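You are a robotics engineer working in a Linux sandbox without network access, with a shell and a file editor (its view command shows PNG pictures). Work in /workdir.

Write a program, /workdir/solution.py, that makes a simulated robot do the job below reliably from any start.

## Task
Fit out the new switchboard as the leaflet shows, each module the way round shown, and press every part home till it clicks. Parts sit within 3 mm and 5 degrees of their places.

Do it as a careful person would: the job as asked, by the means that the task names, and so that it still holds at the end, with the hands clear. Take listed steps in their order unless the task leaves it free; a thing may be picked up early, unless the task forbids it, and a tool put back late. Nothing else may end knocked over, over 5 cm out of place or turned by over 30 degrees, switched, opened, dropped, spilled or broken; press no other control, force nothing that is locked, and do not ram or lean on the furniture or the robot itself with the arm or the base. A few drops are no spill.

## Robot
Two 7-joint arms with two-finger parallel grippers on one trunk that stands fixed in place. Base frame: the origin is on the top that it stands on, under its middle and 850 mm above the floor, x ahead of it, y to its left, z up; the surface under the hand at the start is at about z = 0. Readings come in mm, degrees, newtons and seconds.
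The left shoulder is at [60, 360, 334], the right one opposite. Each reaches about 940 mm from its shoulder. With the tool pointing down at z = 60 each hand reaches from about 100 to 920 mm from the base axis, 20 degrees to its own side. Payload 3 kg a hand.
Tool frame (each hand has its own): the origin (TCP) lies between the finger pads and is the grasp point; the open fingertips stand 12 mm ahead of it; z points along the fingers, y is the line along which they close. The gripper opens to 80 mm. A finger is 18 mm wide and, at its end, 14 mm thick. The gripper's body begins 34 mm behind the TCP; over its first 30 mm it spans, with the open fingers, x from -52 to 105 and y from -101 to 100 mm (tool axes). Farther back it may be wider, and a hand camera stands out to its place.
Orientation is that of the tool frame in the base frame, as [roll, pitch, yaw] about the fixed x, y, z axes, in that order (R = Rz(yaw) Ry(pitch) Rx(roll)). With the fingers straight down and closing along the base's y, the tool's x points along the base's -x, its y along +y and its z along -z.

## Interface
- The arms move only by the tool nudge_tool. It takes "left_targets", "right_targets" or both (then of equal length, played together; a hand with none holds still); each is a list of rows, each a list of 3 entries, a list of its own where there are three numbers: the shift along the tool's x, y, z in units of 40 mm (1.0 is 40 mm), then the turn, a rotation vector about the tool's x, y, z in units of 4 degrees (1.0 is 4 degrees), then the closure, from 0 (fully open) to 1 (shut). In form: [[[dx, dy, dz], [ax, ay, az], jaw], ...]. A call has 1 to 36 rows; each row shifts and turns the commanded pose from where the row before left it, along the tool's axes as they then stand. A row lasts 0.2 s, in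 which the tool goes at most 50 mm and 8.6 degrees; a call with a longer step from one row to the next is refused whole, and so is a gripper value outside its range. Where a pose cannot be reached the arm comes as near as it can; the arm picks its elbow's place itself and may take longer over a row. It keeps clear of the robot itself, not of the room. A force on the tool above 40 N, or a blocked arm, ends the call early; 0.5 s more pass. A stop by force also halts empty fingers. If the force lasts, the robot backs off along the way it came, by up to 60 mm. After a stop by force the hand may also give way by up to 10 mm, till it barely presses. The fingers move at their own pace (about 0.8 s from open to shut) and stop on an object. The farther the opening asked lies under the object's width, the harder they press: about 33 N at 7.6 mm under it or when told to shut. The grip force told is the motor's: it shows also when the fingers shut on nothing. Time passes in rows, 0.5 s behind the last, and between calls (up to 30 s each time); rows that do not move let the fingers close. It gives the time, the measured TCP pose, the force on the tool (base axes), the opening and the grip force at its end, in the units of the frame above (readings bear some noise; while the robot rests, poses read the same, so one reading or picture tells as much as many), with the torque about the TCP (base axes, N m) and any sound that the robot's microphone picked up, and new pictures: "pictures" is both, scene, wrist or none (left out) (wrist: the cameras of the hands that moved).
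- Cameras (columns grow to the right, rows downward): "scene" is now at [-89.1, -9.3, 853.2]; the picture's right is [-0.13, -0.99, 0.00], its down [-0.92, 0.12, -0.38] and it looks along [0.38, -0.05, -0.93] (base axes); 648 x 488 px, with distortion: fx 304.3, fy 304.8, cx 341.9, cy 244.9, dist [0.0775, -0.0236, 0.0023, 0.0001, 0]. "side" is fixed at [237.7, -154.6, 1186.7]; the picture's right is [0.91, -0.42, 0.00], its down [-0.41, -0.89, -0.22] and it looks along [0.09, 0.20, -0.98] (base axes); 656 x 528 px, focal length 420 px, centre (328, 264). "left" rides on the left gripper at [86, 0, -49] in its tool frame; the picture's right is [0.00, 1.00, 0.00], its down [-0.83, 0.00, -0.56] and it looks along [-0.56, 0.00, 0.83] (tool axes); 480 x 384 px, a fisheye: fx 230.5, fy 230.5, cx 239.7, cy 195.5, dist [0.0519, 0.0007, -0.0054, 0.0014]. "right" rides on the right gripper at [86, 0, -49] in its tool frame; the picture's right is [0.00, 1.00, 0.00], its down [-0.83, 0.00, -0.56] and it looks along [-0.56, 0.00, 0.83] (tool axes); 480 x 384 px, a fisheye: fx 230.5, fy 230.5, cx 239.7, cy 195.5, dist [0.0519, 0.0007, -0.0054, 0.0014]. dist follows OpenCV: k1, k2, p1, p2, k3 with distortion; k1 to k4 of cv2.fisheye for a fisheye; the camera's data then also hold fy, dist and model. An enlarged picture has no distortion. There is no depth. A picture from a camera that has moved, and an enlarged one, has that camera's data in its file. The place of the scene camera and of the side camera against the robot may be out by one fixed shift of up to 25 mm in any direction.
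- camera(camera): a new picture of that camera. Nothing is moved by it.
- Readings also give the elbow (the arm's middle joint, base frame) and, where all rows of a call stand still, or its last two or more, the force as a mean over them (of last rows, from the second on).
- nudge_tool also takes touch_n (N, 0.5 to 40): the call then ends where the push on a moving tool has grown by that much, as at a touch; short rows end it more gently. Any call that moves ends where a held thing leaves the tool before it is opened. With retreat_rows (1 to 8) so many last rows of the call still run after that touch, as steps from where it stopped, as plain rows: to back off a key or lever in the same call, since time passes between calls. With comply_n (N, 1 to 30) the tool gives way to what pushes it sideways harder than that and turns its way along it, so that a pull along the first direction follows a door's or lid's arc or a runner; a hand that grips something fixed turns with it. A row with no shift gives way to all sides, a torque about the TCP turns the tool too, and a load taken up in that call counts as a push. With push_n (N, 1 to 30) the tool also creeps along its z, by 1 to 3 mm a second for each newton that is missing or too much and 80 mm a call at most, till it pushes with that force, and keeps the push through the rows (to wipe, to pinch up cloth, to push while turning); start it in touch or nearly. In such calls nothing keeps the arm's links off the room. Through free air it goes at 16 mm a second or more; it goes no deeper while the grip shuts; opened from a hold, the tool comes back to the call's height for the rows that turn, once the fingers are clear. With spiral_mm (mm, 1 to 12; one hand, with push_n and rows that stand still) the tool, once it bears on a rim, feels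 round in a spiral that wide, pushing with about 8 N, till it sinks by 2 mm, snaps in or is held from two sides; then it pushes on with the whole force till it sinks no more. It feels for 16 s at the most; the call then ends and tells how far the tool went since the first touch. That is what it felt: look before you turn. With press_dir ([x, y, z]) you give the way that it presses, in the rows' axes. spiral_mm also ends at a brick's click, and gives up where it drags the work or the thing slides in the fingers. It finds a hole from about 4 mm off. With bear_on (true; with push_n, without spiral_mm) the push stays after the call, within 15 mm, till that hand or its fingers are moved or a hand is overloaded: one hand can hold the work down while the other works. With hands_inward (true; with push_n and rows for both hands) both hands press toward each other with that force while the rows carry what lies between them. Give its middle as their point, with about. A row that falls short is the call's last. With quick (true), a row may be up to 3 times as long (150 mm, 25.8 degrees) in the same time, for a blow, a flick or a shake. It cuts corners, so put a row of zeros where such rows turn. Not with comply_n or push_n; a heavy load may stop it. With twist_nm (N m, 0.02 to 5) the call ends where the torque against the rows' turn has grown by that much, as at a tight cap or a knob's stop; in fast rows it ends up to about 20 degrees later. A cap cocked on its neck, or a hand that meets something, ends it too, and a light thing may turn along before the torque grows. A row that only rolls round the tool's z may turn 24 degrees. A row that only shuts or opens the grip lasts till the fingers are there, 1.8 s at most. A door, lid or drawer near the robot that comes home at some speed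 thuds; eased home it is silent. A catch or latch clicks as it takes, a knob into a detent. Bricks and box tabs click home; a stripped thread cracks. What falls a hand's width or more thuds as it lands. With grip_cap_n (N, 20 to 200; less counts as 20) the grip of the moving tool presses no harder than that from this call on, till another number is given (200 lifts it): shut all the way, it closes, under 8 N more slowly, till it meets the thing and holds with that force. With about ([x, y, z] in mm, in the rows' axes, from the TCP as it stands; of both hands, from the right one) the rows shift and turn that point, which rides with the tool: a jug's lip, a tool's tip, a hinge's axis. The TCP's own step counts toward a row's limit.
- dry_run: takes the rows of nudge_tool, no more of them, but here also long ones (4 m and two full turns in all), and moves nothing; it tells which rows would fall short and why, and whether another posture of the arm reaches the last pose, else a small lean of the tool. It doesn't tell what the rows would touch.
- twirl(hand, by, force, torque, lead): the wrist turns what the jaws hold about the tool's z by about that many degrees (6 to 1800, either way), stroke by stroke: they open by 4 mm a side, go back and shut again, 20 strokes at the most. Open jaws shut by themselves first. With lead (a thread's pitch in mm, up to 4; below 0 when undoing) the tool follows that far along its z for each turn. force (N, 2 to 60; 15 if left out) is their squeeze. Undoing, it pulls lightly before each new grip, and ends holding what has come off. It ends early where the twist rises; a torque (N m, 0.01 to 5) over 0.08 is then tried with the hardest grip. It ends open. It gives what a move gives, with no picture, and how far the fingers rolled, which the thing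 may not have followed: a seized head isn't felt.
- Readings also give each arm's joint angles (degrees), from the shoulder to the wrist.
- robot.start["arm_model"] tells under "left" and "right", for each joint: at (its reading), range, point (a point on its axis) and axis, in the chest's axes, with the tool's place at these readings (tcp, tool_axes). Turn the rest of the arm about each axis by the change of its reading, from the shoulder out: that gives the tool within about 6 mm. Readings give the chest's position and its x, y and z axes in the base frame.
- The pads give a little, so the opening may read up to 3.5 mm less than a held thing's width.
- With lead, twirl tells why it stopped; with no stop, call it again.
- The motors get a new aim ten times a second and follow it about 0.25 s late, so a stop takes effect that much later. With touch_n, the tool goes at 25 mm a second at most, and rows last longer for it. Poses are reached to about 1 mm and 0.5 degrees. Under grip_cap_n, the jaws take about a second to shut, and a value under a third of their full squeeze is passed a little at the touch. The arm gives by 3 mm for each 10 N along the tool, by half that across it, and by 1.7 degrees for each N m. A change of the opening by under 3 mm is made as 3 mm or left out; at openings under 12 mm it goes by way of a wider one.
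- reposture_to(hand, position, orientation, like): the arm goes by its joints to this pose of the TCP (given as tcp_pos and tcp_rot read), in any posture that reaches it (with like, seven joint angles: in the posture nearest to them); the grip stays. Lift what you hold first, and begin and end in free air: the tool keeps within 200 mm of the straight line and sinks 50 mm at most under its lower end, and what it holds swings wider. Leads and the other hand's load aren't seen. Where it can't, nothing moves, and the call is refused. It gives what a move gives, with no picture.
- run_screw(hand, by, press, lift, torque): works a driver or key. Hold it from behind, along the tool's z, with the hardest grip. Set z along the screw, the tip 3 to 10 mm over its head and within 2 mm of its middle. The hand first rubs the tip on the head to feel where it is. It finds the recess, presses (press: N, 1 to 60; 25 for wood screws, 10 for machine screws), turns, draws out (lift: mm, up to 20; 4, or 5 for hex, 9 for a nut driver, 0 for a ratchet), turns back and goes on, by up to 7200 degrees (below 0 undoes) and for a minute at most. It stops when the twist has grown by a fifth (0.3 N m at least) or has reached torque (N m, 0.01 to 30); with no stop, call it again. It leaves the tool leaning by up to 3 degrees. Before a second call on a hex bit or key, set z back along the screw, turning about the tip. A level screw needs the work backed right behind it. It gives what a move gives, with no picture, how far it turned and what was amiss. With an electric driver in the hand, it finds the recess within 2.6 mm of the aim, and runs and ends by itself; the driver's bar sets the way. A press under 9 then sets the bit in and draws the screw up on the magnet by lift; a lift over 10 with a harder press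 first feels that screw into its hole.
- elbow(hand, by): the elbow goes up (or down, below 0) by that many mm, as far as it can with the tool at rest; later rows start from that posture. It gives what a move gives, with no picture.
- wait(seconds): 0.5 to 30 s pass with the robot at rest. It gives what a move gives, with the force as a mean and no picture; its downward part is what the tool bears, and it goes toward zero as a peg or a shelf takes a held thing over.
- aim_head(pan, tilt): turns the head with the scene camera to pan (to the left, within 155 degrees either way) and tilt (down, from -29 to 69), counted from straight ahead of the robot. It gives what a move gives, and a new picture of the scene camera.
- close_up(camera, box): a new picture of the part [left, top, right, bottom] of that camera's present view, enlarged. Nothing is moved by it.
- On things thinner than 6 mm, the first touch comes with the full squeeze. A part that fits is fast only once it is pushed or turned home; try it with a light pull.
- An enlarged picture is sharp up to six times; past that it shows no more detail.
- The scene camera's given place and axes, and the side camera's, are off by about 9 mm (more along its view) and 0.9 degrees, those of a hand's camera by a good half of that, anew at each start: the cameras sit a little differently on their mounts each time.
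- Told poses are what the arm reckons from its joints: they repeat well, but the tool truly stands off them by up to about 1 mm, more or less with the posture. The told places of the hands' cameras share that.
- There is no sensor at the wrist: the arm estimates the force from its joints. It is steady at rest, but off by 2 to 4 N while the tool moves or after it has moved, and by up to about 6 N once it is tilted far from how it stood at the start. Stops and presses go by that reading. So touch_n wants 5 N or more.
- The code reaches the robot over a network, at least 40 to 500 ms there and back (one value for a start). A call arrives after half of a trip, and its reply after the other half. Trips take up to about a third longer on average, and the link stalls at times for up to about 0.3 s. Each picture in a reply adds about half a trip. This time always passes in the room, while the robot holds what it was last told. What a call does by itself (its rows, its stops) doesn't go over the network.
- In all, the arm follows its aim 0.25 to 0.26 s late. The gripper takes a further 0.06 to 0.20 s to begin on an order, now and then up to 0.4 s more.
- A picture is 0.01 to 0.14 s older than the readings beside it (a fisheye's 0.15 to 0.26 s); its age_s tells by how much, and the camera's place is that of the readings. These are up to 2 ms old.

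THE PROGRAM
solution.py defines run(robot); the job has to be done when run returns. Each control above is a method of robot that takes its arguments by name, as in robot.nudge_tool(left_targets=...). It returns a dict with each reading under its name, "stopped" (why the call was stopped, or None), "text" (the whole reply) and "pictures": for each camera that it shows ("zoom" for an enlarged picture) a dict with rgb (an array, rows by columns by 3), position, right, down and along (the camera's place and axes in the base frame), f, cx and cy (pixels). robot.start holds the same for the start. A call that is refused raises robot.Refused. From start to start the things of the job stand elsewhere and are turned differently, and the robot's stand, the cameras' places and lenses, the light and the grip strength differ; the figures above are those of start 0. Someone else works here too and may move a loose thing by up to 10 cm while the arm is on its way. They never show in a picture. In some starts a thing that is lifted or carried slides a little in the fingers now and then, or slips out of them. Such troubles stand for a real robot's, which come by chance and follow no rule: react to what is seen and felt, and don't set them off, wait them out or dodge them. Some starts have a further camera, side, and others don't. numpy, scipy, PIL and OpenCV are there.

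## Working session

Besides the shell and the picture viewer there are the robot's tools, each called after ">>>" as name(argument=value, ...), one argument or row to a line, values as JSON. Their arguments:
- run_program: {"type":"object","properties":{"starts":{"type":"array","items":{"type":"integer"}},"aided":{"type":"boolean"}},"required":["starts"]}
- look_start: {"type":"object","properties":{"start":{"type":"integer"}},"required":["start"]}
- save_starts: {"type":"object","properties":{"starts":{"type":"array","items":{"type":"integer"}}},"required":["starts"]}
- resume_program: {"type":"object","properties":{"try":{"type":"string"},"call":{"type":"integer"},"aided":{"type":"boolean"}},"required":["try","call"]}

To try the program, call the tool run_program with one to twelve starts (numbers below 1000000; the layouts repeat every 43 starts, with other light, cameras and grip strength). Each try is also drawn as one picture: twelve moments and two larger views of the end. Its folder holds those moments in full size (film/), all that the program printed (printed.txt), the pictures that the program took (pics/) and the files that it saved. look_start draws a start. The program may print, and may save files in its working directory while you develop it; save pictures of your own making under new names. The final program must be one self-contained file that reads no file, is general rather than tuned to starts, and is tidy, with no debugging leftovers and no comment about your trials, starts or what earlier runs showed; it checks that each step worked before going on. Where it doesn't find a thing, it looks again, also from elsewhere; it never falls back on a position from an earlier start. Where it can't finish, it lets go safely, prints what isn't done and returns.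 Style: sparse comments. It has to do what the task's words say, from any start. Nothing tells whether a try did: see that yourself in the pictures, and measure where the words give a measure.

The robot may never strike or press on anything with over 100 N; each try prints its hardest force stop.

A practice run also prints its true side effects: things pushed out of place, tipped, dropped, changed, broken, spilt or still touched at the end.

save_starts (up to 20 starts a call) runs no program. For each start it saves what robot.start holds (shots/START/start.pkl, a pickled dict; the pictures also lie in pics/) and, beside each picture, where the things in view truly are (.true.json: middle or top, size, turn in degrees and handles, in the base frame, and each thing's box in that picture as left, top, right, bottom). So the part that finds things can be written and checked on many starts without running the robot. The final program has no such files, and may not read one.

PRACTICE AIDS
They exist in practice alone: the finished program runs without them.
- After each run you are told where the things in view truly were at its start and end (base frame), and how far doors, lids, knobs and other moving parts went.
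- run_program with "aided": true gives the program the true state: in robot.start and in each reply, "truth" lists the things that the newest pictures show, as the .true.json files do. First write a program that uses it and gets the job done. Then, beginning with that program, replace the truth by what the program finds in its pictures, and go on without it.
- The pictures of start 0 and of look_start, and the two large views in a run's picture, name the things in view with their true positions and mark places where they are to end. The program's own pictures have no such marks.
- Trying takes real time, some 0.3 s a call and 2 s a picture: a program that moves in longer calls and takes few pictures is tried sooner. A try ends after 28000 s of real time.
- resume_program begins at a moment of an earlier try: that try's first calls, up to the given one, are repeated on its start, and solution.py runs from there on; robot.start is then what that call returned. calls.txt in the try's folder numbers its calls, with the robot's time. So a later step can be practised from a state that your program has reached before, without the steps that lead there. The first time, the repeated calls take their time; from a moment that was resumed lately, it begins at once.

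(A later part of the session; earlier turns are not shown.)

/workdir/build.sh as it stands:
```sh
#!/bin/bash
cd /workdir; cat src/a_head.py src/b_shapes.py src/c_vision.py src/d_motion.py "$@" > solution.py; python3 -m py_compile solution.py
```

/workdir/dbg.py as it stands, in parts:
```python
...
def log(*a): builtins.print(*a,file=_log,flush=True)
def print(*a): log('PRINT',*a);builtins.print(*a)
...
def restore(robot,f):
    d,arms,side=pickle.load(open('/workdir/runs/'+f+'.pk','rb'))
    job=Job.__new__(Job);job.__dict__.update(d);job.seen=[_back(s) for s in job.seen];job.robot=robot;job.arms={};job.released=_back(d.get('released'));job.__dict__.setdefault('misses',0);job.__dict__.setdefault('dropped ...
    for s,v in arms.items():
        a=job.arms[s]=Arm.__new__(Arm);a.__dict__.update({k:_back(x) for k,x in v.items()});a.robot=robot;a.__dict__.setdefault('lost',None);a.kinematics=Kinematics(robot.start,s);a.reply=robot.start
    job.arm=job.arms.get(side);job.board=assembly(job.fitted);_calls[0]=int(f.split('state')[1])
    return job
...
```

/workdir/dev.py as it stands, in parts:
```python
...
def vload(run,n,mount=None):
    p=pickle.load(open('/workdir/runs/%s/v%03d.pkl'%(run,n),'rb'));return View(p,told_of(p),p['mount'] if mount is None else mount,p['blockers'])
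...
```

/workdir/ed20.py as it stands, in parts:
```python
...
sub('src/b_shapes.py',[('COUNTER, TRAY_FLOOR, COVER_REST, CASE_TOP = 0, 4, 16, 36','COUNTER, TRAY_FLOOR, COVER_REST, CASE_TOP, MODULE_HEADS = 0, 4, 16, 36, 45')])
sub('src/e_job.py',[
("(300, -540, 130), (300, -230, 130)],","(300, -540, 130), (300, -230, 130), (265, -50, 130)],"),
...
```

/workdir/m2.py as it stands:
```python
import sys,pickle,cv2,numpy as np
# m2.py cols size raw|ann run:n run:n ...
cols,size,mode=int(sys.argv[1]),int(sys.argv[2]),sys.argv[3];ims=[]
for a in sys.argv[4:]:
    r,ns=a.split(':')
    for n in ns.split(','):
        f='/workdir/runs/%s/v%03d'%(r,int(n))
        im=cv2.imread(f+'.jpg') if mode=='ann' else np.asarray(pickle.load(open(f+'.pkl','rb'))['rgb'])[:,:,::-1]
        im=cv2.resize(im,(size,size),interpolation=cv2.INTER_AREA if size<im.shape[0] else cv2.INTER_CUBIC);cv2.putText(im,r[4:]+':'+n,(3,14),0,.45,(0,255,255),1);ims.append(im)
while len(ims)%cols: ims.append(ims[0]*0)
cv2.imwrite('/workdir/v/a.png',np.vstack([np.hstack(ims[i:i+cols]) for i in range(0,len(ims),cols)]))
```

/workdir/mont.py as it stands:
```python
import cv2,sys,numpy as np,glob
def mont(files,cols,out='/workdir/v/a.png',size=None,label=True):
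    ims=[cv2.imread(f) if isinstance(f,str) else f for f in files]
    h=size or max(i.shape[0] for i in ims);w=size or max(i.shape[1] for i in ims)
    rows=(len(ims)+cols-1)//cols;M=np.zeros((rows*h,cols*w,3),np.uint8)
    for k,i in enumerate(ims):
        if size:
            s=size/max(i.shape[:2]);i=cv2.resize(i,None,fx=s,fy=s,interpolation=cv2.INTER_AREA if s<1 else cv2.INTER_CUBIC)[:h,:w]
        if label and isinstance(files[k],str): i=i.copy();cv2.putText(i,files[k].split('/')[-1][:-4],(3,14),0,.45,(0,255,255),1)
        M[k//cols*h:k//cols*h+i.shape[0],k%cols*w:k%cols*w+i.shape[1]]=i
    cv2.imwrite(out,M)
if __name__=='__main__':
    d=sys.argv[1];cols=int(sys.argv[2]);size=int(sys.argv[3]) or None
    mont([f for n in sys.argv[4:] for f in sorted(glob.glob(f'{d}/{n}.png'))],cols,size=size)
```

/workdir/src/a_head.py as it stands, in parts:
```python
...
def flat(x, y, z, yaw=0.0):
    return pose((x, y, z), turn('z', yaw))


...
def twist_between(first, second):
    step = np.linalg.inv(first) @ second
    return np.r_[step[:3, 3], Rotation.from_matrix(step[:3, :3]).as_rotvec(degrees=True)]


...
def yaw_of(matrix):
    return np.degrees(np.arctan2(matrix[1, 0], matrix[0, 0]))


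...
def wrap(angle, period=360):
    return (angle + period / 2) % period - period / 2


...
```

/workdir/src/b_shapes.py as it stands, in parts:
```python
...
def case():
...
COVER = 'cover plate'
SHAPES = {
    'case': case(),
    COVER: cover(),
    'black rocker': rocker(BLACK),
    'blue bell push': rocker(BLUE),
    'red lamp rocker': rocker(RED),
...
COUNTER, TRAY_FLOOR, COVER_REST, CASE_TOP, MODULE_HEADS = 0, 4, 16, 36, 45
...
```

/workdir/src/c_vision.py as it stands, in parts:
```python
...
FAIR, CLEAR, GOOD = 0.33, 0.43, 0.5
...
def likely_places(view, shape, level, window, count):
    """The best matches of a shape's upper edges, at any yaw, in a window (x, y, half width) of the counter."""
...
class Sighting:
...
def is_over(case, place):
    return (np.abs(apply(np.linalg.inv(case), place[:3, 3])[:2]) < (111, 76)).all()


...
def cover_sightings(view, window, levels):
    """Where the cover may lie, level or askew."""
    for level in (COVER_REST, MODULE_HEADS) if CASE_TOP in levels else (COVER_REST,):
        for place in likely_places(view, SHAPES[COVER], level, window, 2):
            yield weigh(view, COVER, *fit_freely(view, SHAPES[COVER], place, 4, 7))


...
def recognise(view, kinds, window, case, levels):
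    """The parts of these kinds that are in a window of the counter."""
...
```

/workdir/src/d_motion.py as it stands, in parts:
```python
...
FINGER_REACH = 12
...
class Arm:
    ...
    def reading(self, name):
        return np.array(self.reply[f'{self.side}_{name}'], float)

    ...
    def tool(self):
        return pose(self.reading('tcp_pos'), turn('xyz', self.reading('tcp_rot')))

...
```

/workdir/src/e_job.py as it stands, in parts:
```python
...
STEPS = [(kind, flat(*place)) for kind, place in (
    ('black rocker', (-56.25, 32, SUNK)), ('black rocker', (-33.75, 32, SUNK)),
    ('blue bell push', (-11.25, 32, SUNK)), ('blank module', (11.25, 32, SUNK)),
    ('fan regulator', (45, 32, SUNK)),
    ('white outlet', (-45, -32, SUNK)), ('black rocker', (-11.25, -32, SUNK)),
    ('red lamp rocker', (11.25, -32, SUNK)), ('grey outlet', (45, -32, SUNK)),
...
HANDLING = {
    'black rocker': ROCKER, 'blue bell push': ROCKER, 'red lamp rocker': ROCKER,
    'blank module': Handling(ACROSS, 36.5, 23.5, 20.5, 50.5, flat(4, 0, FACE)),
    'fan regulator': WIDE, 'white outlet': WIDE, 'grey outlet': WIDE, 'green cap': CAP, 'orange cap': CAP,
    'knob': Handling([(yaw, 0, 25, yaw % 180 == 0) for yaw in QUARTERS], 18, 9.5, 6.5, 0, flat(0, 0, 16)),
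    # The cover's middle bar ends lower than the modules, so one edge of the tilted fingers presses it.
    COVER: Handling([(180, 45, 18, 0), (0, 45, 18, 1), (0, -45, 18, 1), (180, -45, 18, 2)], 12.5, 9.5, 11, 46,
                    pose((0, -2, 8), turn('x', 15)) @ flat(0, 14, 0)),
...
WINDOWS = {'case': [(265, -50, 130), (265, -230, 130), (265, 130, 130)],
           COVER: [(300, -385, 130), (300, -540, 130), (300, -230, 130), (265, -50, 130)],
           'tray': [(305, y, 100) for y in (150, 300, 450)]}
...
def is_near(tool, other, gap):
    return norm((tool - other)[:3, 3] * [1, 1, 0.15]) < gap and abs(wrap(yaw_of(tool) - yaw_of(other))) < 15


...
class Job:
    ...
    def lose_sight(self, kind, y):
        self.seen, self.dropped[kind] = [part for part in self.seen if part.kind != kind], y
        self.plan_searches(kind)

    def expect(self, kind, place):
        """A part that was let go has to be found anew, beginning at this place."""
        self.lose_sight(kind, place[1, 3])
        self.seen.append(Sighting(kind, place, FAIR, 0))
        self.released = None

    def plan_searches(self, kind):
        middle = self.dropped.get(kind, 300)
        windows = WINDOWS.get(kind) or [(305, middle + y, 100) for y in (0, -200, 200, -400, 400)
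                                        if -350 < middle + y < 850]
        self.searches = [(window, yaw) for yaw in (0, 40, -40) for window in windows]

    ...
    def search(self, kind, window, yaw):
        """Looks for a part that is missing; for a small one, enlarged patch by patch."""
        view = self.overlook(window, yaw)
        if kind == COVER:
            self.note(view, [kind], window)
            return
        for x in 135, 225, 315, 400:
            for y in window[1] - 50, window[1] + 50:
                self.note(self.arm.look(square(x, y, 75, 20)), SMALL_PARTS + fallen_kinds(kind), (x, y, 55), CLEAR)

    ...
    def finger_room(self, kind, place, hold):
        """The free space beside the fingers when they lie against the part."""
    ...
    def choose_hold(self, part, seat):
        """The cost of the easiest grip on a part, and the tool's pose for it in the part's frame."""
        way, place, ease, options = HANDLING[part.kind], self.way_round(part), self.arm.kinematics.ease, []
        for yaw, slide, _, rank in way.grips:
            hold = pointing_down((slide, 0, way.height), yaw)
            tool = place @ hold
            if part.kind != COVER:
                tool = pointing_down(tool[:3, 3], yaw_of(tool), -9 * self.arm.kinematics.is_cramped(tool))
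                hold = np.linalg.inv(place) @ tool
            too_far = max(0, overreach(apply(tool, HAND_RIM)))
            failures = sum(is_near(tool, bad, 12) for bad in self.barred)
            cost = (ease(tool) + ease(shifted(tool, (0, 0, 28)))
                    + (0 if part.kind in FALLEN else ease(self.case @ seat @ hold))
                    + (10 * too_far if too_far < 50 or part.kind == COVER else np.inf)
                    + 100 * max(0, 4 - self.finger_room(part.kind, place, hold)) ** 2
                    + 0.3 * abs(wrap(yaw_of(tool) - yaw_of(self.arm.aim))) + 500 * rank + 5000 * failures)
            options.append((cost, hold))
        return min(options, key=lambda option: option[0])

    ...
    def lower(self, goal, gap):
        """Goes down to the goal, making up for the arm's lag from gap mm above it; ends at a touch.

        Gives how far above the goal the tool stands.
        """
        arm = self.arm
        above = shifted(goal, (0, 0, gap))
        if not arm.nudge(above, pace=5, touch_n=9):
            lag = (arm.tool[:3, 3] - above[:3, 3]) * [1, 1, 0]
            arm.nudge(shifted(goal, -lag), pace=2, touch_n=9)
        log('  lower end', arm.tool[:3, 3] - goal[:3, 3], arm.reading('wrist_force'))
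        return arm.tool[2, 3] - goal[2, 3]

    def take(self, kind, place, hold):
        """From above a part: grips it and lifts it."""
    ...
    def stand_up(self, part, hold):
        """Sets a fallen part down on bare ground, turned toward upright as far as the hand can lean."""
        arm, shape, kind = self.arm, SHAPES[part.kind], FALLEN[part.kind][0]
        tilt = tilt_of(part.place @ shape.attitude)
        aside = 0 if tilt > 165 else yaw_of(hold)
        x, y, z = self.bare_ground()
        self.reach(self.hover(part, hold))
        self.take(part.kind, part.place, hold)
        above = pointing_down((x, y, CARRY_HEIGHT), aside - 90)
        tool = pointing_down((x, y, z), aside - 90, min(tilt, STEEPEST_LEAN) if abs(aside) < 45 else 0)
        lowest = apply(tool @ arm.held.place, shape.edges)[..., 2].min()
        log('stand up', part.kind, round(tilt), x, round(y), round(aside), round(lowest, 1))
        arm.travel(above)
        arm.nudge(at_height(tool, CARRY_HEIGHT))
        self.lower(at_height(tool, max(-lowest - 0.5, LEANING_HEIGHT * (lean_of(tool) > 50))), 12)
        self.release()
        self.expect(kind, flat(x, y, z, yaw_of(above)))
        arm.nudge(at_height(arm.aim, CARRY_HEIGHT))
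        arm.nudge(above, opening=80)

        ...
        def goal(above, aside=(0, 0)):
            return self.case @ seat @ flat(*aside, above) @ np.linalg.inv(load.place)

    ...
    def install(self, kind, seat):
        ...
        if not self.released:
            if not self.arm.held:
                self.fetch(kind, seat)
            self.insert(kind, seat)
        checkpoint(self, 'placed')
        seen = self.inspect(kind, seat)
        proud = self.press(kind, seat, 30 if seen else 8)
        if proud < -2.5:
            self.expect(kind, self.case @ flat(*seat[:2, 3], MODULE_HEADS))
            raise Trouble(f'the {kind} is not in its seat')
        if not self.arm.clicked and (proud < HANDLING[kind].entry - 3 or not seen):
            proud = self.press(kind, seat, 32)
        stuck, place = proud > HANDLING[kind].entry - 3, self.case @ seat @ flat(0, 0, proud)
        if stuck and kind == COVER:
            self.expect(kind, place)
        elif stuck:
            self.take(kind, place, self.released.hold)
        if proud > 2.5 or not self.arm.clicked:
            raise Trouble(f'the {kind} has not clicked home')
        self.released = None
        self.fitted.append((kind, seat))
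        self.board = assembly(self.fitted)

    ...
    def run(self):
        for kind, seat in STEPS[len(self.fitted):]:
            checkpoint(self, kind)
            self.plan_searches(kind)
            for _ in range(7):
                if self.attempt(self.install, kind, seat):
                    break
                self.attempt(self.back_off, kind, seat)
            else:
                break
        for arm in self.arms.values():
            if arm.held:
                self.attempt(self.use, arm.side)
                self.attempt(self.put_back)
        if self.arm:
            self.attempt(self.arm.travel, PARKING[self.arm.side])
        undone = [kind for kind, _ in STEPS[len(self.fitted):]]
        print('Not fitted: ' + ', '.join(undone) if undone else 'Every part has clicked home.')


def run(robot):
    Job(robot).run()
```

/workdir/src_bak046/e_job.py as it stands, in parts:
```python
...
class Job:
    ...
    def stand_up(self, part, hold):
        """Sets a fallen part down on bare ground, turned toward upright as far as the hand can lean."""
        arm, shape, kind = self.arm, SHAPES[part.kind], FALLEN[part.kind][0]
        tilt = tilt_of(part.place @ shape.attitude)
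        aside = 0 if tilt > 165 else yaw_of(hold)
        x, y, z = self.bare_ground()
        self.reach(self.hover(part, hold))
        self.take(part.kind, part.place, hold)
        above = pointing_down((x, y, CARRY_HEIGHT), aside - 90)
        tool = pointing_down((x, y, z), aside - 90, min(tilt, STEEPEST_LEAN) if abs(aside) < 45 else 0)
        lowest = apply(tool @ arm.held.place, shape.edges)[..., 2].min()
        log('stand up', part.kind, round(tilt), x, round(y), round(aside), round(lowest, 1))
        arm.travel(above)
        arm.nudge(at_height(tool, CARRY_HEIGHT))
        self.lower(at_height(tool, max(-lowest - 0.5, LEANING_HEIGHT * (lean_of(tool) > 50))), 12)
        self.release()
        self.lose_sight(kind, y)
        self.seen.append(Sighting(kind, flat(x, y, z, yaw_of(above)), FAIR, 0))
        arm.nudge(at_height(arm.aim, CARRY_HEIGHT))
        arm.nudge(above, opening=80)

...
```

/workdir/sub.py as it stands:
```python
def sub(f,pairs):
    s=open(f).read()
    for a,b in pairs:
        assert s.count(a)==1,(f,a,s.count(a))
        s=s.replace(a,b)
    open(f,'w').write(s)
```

```bash
cd /workdir && cat > ed21.py <<'EOF'
from sub import sub
sub('src/c_vision.py',[
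('''        for place in likely_places(view, SHAPES[COVER], level, window, 2):
''','''        places = likely_places(view, SHAPES[COVER], level, window, 2)
        for place in places + [flat(*window[:2], level, yaw_of(best)) for best in places[:1]]:
''')])
sub('src/e_job.py',[
('''        self.plan_searches(kind)

    def expect(self, kind, place):
        """A part that was let go has to be found anew, beginning at this place."""
        self.lose_sight(kind, place[1, 3])
        self.seen.append(Sighting(kind, place, FAIR, 0))
        self.released = None
''','''        self.released = None
        self.plan_searches(kind)
'''),
('''        self.expect(kind, flat(x, y, z, yaw_of(above)))
''','''        self.lose_sight(kind, y)
        self.seen.append(Sighting(kind, flat(x, y, z, yaw_of(above)), FAIR, 0))
'''),
('''        middle = self.dropped.get(kind, 300)
        windows = WINDOWS.get(kind) or [(305, middle + y, 100) for y in (0, -200, 200, -400, 400)
                                        if -350 < middle + y < 850]
''','''        if kind == COVER:
            windows = sorted(WINDOWS[kind], key=lambda window: abs(window[1] - self.dropped.get(kind, -400)))
        else:
            places = self.dropped.get(kind, 300) + np.array([0, -200, 200, -400, 400])
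            windows = [(305, y, 100) for y in places if -350 < y < 850]
'''),
('''            self.expect(kind, self.case @ flat(*seat[:2, 3], MODULE_HEADS))
''','''            self.lose_sight(kind, self.case[1, 3])
'''),
('''        stuck, place = proud > HANDLING[kind].entry - 3, self.case @ seat @ flat(0, 0, proud)
        if stuck and kind == COVER:
            self.expect(kind, place)
        elif stuck:
            self.take(kind, place, self.released.hold)
''','''        if proud > stuck and kind == COVER:
            self.lose_sight(kind, self.case[1, 3])
        elif proud > stuck:
            self.take(kind, self.case @ seat @ flat(0, 0, proud), self.released.hold)
'''),
('''        if not self.arm.clicked and (proud < HANDLING[kind].entry - 3 or not seen):
''','''        stuck = HANDLING[kind].entry - 3
        if not self.arm.clicked and (proud < stuck or not seen):
'''),
('''            failures = sum(is_near(tool, bad, 12) for bad in self.barred)
''','''            too_deep = max(0, way.floor + FINGER_REACH - tool[2, 3]) * is_over(self.case, place)
            failures = sum(is_near(tool, bad, 12) for bad in self.barred)
'''),
('''                    + 100 * max(0, 4 - self.finger_room(part.kind, place, hold)) ** 2
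''','''                    + 100 * max(0, 4 - self.finger_room(part.kind, place, hold)) ** 2 + 300 * too_deep
''')])
EOF
python3 ed21.py; cat > p40.py <<'EOF'
def _run(robot):
    restore(robot,'046_start35/state525').run()
EOF
./build.sh src/e_job.py dbg.py p40.py
```

```text
(no output)
```

>>> resume_program(
  try="046_start35",
  call=518,
)

```text
start 35: the program ran to its end; ended at 1596 s after 335 calls; force stops 0; side effects: none; picture: runs/052_start35/film.png
truly, at the start (base frame, mm): switchboard case middle [232.0, -94.0, 18.0], turned 98.0 degrees; black rocker middle [239.0, 327.0, 23.0], turned -90.0 degrees; black rocker middle [238.0, 407.0, 23.0], turned -90.0 degrees; blue bell push middle [239.0, 207.0, 23.0], turned -90.0 degrees; blank module middle [239.0, 287.0, 21.0], turned -90.0 degrees; fan regulator middle [320.0, 320.0, 25.0], turned 163.0 degrees; white outlet module middle [313.0, 227.0, 21.0], turned -90.0 degrees; black rocker middle [239.0, 247.0, 23.0], turned -90.0 degrees; red lamp rocker middle [238.0, 367.0, 23.0], turned -90.0 degrees; grey outlet module middle [312.0, 387.0, 21.0], turned -90.0 degrees; black fan knob middle [379.0, 308.0, 12.0], turned -90.0 degrees; green safety cap middle [378.0, 388.0, 17.0], turned -90.0 degrees; cover plate middle [283.0, -402.0, 20.0], turned -90.0 degrees; orange safety cap middle [379.0, 228.0, 17.0], turned -90.0 degrees; sink light switch middle [638.0, 350.0, 268.0], turned to -7.0 degrees (shut -7.0, open 7.0); right socket switch middle [638.0, 294.0, 211.0], turned to -7.0 degrees (shut -7.0, open 7.0)
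truly, at the end (base frame, mm): switchboard case middle [232.0, -97.0, 18.0], turned 98.0 degrees; black rocker middle [265.0, -104.0, 31.0], turned 98.0 degrees; black rocker middle [205.0, -135.0, 31.0], turned 99.0 degrees; blue bell push middle [201.0, -113.0, 31.0], turned 99.0 degrees; blank module middle [199.0, -91.0, 29.0], turned 98.0 degrees; fan regulator middle [193.0, -57.0, 33.0], turned 98.0 degrees; white outlet module middle [270.0, -137.0, 29.0], turned 99.0 degrees; black rocker middle [208.0, -158.0, 31.0], turned 99.0 degrees; red lamp rocker middle [262.0, -81.0, 32.0], turned 98.0 degrees; grey outlet module middle [257.0, -48.0, 29.0], turned 99.0 degrees; black fan knob middle [193.0, -57.0, 53.0], turned 98.0 degrees; green safety cap middle [270.0, -137.0, 50.0], turned 99.0 degrees; cover plate middle [232.0, -97.0, 40.0], turned 99.0 degrees; orange safety cap middle [257.0, -48.0, 50.0], turned 99.0 degrees; kettle lid middle [440.0, -734.0, 185.0], turned to -0.0 degrees (shut 0.0, open 80.0); ceiling light switch middle [638.0, 374.0, 265.0], turned to 7.0 degrees (shut -7.0, open 7.0)
truly, parts that move: sink light switch turns from -7 (shut) to 7 (open) degrees: -7 at the start, -7 to -7 on the way, -7 at the end; right socket switch turns from -7 (shut) to 7 (open) degrees: -7 at the start, -7 to -7 on the way, -7 at the end; ceiling light switch turns from -7 (shut) to 7 (open) degrees: 7 at the start, 7 to 7 on the way, 7 at the end; kettle lid turns from 0 (shut) to 80 (open) degrees: -0 at the start, -0 to -0 on the way, -0 at the end
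install: the cover plate has not clicked home
install: the fingers met something beside the cover plate
install: the case is not where it was
install: the case is not where it was
install: the case is not where it was
install: the case is not where it was
Every part has clicked home.
```

```bash
cd /workdir && cut -c1-200 runs/052_start35/log.txt | head -24
```

```text
===== cover plate t 929.2 call 525
  -- placed t 929.2 call 525
[v001] inspect [-0.59  0.39  8.72 -0.05  0.15  0.47] 0.39
case [-0.65  0.4  -0.13] 0.61
   ! 527 [223. -86.  82.] w 0.0 [] out of reach
  lower end [-0.63 -0.28 11.09] [ 1.6 -0.1  2.6]
  press 9.1/4 9.0/10 RUB 9.0/3 8.8/9 RUB 8.7/11 RUB 8.7/11 8.7/13 8.6/17 8.4/24 8.3/26 8.2/32 NO CLICK
   ! 542 [223. -99.  72.] w 0.0 [] out of reach
PRINT install: the cover plate has not clicked home
[v002] [v003] close cover plate [229.79 -81.49  43.85] 98.4 sup 0.83 ev 78 cost 844 hold 0
  lower end [-0.05 -0.28  7.31] [ 2.4 -0.3  0.7]
PRINT install: the fingers met something beside the cover plate
[v004] close cover plate [230.72 -81.16  43.69] 98.2 sup 0.76 ev 86 cost 1415 hold 180
  lower end [-0.18  0.12  0.38] [ 2.1 -1.  -0.2]
  gripped 16.9 40.2
  -- over t 1067.7 call 582
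[v005] held [-0.18 -0.4  -0.09 -0.11  0.16  0.4 ] 0.85 0.85
case [ 0.5  -1.58 -0.  ] 0.37
PRINT install: the case is not where it was
[v006] find case [(array([232.21, -96.71,  -0.09]), 98, 0.55), (array([232.  , -96.89,  -0.32]), -82, 0.28), (array([225.72, -75.93,  -3.52]), 99, 0.27), (array([233.56, -76.56,   4.24]), -82, 0.24)]
  -- over t 1137.1 call 614
[v007] held [-0.16 -0.27 -0.1  -0.02  0.26  0.28] 0.82 0.82
case [ 0.14 -0.98  0.22] 0.36
PRINT install: the case is not where it was
```

```bash
cd /workdir && cut -c1-200 runs/052_start35/log.txt | sed -n 25,45p; python3 m2.py 3 420 ann 052_start35:3,4,5,7,13,14; cat > t68.py <<'EOF'
from dev import *
case=flat(232.27,-96.25,0,98.12)
for r,n in [('050_start35',n) for n in (2,6,7,8,9)]+[('052_start35',n) for n in (2,3,4)]:
  for s in recognise(vload(r,n),[COVER],(230,-82,42),case,[0,4,36]):
    p=s.place
    if abs(wrap(yaw_of(p)-98))>90: p=p@flat(0,0,0,180)
    print(r,n,twist_between(case,p),s.support)
EOF
python3 t68.py
```

```text
[v008] find case [(array([232.51, -96.32,  -0.26]), 98, 0.54), (array([232.43, -96.44,  -0.34]), -82, 0.28), (array([224.76, -75.85,  -4.97]), 99, 0.27), (array([233.87, -76.2 ,   4.02]), -82, 0.24)]
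  -- over t 1212.1 call 647
[v009] held [-0.15 -0.23 -0.12  0.01  0.38  0.27] 0.85 0.85
case [ 2.08 -0.13  1.63] 0.35
PRINT install: the case is not where it was
[v010] find case [(array([232.49, -96.35,  -0.18]), 98, 0.55), (array([232.36, -96.51,  -0.33]), -82, 0.28), (array([225.6 , -75.53,  -4.05]), 98, 0.28), (array([233.8 , -76.22,   4.06]), -82, 0.24)]
  -- over t 1284.3 call 680
[v011] held [-0.15 -0.2  -0.12  0.03  0.5   0.28] 0.85 0.85
case [ 0.09 -0.35  1.37] 0.38
PRINT install: the case is not where it was
[v012] find case [(array([232.58, -96.26,  -0.59]), 98, 0.55), (array([232.43, -96.47,  -0.76]), -82, 0.28), (array([225.14, -75.49,  -4.99]), 99, 0.28), (array([233.75, -76.1 ,   3.56]), -82, 0.24)]
  -- over t 1357.4 call 714
[v013] held [-0.18 -0.18 -0.13  0.04  0.63  0.29] 0.83 0.83
case [-0.17  0.    0.07] 0.43
  lower end [-0.08  0.69 -0.1 ] [ 0.  -1.7 -0.9]
  reached 11.6 of 11.7
  -- placed t 1365.5 call 720
[v014] inspect [-0.36  0.77  2.06 -0.22 -0.01 -0.13] 0.71
  lower end [-0.27 -0.19  3.79] [ 0.7 -1.1 -0.3]
   ! 729 [224. -98.  60.] w 0.0 ['heard: snap'] None
  press 1.8/1 1.6/9 1.5/15 1.3/19 0.3/23 CLICK
050_start35 2 [13.9   0.07 44.39  0.06  4.66  0.08] 0.8266597612751693
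050_start35 6 [13.68 -0.19 43.79 -0.    4.63 -0.06] 0.8378650671914183
050_start35 7 [14.12 -0.07 43.91  0.05  4.61  0.06] 0.8368096575811937
050_start35 8 [14.07  0.87 43.93  0.15  4.47  0.14] 0.823319543450949
050_start35 9 [13.97  0.23 44.24  0.19  4.38  0.08] 0.8345166708495363
052_start35 2 [16.05  0.85 42.84 -0.12  4.41  0.3 ] 0.7193005775372953
052_start35 3 [14.96  0.37 43.85  0.11  4.43  0.3 ] 0.827510334646086
052_start35 4 [15.16 -0.6  43.69 -0.01  4.69  0.07] 0.7602143056431976
```

View /workdir/v/a.png

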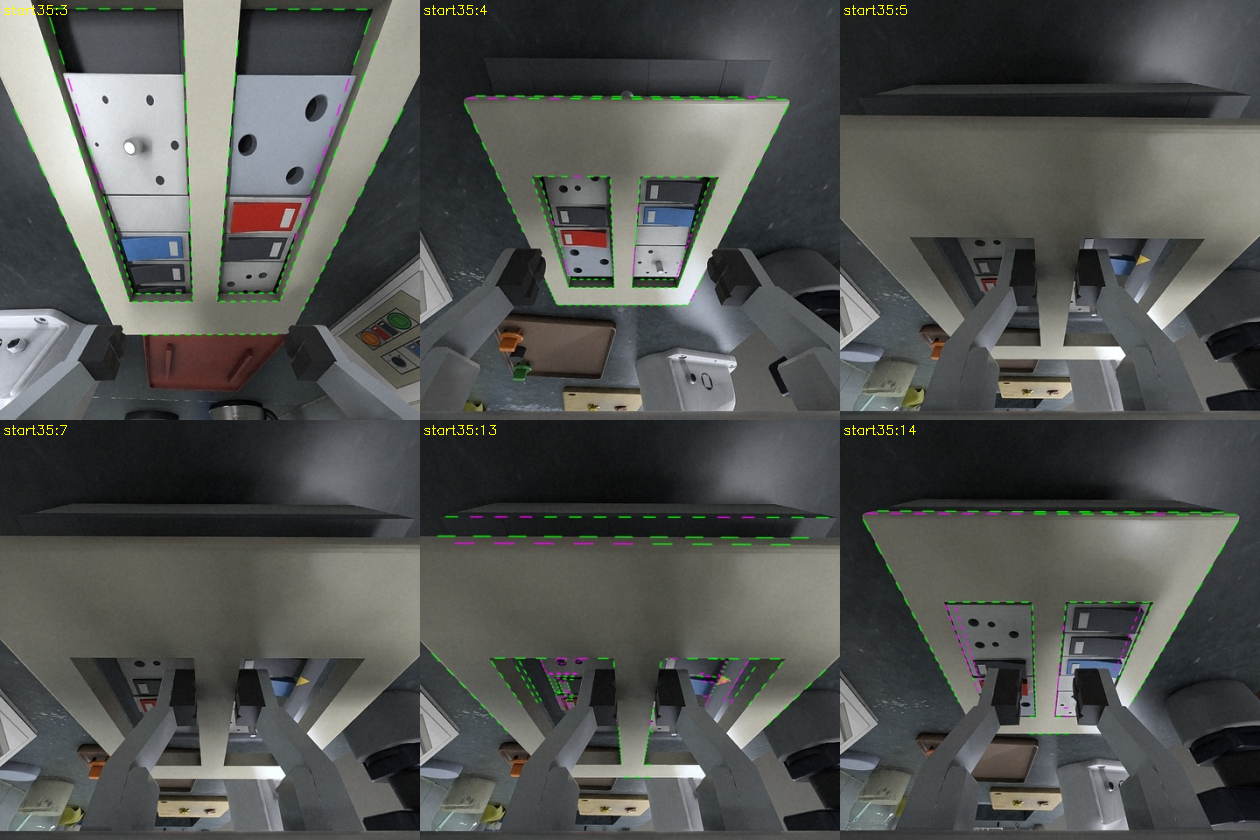

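```bash
cd /workdir && cat > ed22.py <<'EOF'
from sub import sub
sub('src/e_job.py',[
("[(180, 45, 18, 0), (0, 45, 18, 1), (0, -45, 18, 1), (180, -45, 18, 2)]","[(180, 45, 18, 0), (0, -45, 18, 1), (0, 45, 18, 15), (180, -45, 18, 15)]"),
("        log('  lower end', arm.tool[:3, 3] - goal[:3, 3], arm.reading('wrist_force'))","        log('  lower end', arm.tool[:3, 3] - goal[:3, 3], arm.reading('wrist_force'), arm.reading('width'), (arm.reply['stopped'] or '')[20:90])")])
EOF
python3 ed22.py; cat > p40.py <<'EOF'
del STEPS[10:]
def _run(robot):
    restore(robot,'046_start35/state525').run()
EOF
./build.sh src/e_job.py dbg.py p40.py
```

```text
(no output)
```

>>> resume_program(
  try="046_start35",
  call=518,
)

```text
start 35: the program ran to its end; ended at 1211 s after 122 calls; force stops 0; side effects: none; picture: runs/053_start35/film.png
truly, at the start (base frame, mm): switchboard case middle [232.0, -94.0, 18.0], turned 98.0 degrees; black rocker middle [239.0, 327.0, 23.0], turned -90.0 degrees; black rocker middle [238.0, 407.0, 23.0], turned -90.0 degrees; blue bell push middle [239.0, 207.0, 23.0], turned -90.0 degrees; blank module middle [239.0, 287.0, 21.0], turned -90.0 degrees; fan regulator middle [320.0, 320.0, 25.0], turned 163.0 degrees; white outlet module middle [313.0, 227.0, 21.0], turned -90.0 degrees; black rocker middle [239.0, 247.0, 23.0], turned -90.0 degrees; red lamp rocker middle [238.0, 367.0, 23.0], turned -90.0 degrees; grey outlet module middle [312.0, 387.0, 21.0], turned -90.0 degrees; black fan knob middle [379.0, 308.0, 12.0], turned -90.0 degrees; green safety cap middle [378.0, 388.0, 17.0], turned -90.0 degrees; cover plate middle [283.0, -402.0, 20.0], turned -90.0 degrees; orange safety cap middle [379.0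, 228.0, 17.0], turned -90.0 degrees; sink light switch middle [638.0, 350.0, 268.0], turned to -7.0 degrees (shut -7.0, open 7.0); right socket switch middle [638.0, 294.0, 211.0], turned to -7.0 degrees (shut -7.0, open 7.0)
truly, at the end (base frame, mm): switchboard case middle [233.0, -97.0, 18.0], turned 98.0 degrees; black rocker middle [267.0, -104.0, 31.0], turned 98.0 degrees; black rocker middle [206.0, -135.0, 31.0], turned 98.0 degrees; blue bell push middle [203.0, -113.0, 31.0], turned 99.0 degrees; blank module middle [200.0, -91.0, 29.0], turned 98.0 degrees; fan regulator middle [195.0, -57.0, 33.0], turned 98.0 degrees; white outlet module middle [271.0, -137.0, 30.0], turned 98.0 degrees; black rocker middle [209.0, -157.0, 31.0], turned 98.0 degrees; red lamp rocker middle [263.0, -81.0, 32.0], turned 98.0 degrees; grey outlet module middle [258.0, -48.0, 29.0], turned 98.0 degrees; black fan knob middle [379.0, 308.0, 12.0], turned -90.0 degrees; green safety cap middle [378.0, 388.0, 17.0], turned -90.0 degrees; cover plate middle [233.0, -97.0, 40.0], turned 99.0 degrees; orange safety cap middle [379.0, 228.0, 17.0], turned -90.0 degrees; kettle lid middle [440.0, -734.0, 185.0], turned to -0.0 degrees (shut 0.0, open 80.0); ceiling light switch middle [638.0, 374.0, 265.0], turned to 7.0 degrees (shut -7.0, open 7.0)
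truly, parts that move: sink light switch turns from -7 (shut) to 7 (open) degrees: -7 at the start, -7 to -7 on the way, -7 at the end; right socket switch turns from -7 (shut) to 7 (open) degrees: -7 at the start, -7 to -7 on the way, -7 at the end; ceiling light switch turns from -7 (shut) to 7 (open) degrees: 7 at the start, 7 to 7 on the way, 7 at the end; kettle lid turns from 0 (shut) to 80 (open) degrees: -0 at the start, -0 to -0 on the way, -0 at the end
install: the cover plate has not clicked home
install: the fingers met something beside the cover plate
install: the fingers met something beside the cover plate
install: the fingers met something beside the cover plate
install: the fingers met something beside the cover plate
Every part has clicked home.
```

```bash
cd /workdir && cut -c1-200 runs/053_start35/log.txt | sed -n 9,30p; tail -5 runs/053_start35/joints.txt
```

```text
PRINT install: the cover plate has not clicked home
[v002] [v003] close cover plate [229.98 -83.1   44.02] 98.5 sup 0.82 ev 77 cost 833 hold 0
  lower end [-0.27  0.17  7.68] [ 1.5 -1.9 -0.2] 25.2 
   ! 562 [ 237. -127.   68.] w 25.2 [] out of reach
PRINT install: the fingers met something beside the cover plate
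[v004] close cover plate [230.19 -82.14  43.96] 98.2 sup 0.83 ev 87 cost 1663 hold 180
  lower end [-0.18  0.12  5.36] [ 0.9 -1.4 -0.3] 25.3 ght hand): the force on the tool changed by as much as was asked; the 
PRINT install: the fingers met something beside the cover plate
[v005] close cover plate [229.58 -82.34  44.39] 98.4 sup 0.83 ev 78 cost 5841 hold 0
  lower end [-0.03 -0.    7.07] [ 0.6 -0.6 -0.3] 25.3 
   ! 585 [ 235. -126.   68.] w 25.3 [] out of reach
PRINT install: the fingers met something beside the cover plate
[v006] close cover plate [230.05 -82.47  44.17] 98.1 sup 0.83 ev 87 cost 6613 hold 180
  lower end [ 0.44 -0.04  5.1 ] [ 0.6 -0.6  0.2] 25.3 ght hand): the force on the tool changed by as much as was asked; the 
PRINT install: the fingers met something beside the cover plate
[v007] close cover plate [230.69 -81.94  43.73] -81.8 sup 0.77 ev 87 cost 7905 hold 180
  lower end [0.24 0.03 0.41] [ 0.1 -1.  -0.4] 25.2 
  gripped 16.9 39.9
  -- over t 1151.4 call 615
[v008] held [-0.02 -0.21 -0.14 -0.14 -0.08  0.3 ] 0.85 0.85
case [-0.57 -1.06 -0.04] 0.42
  lower end [0.69 0.09 0.09] [-0.2 -2.  -1. ] 16.9 
635 [225. -99.  61.] 0 [-45. -21. 110. 160.  59.  38. -89.] gap [92.] None
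636 [225. -99.  60.] 0 [-46. -21. 110. 160.  60.  38. -89.] gap [93.] None
637 [225. -99.  60.] 0 [-46. -21. 111. 160.  60.  38. -89.] gap [93.] None
638 [225. -99.  85.] 0 [-30. -18.  93. 162.  51.  40. -83.] gap [75.] None
639 [ 226. -100.   86.] 0 [-19. -20.  93. 167.  61.  23. -82.] gap [47.] None
```

```bash
cd /workdir && cat > ed23.py <<'EOF'
from sub import sub
sub('src/e_job.py',[
("(0, 45, 18, 15), (180, -45, 18, 15)]","(0, 45, 18, 6), (180, -45, 18, 6)]"),
("            for _ in range(7):\n                if self.attempt","            for _ in range(9):\n                if self.attempt")])
EOF
python3 ed23.py; python3 final.py; ./build.sh src/e_job.py dbg.py
```

```text
undefined set()
unused set()
unused attrs set()
1521 lines; longest 120 ; over 125: 0
```

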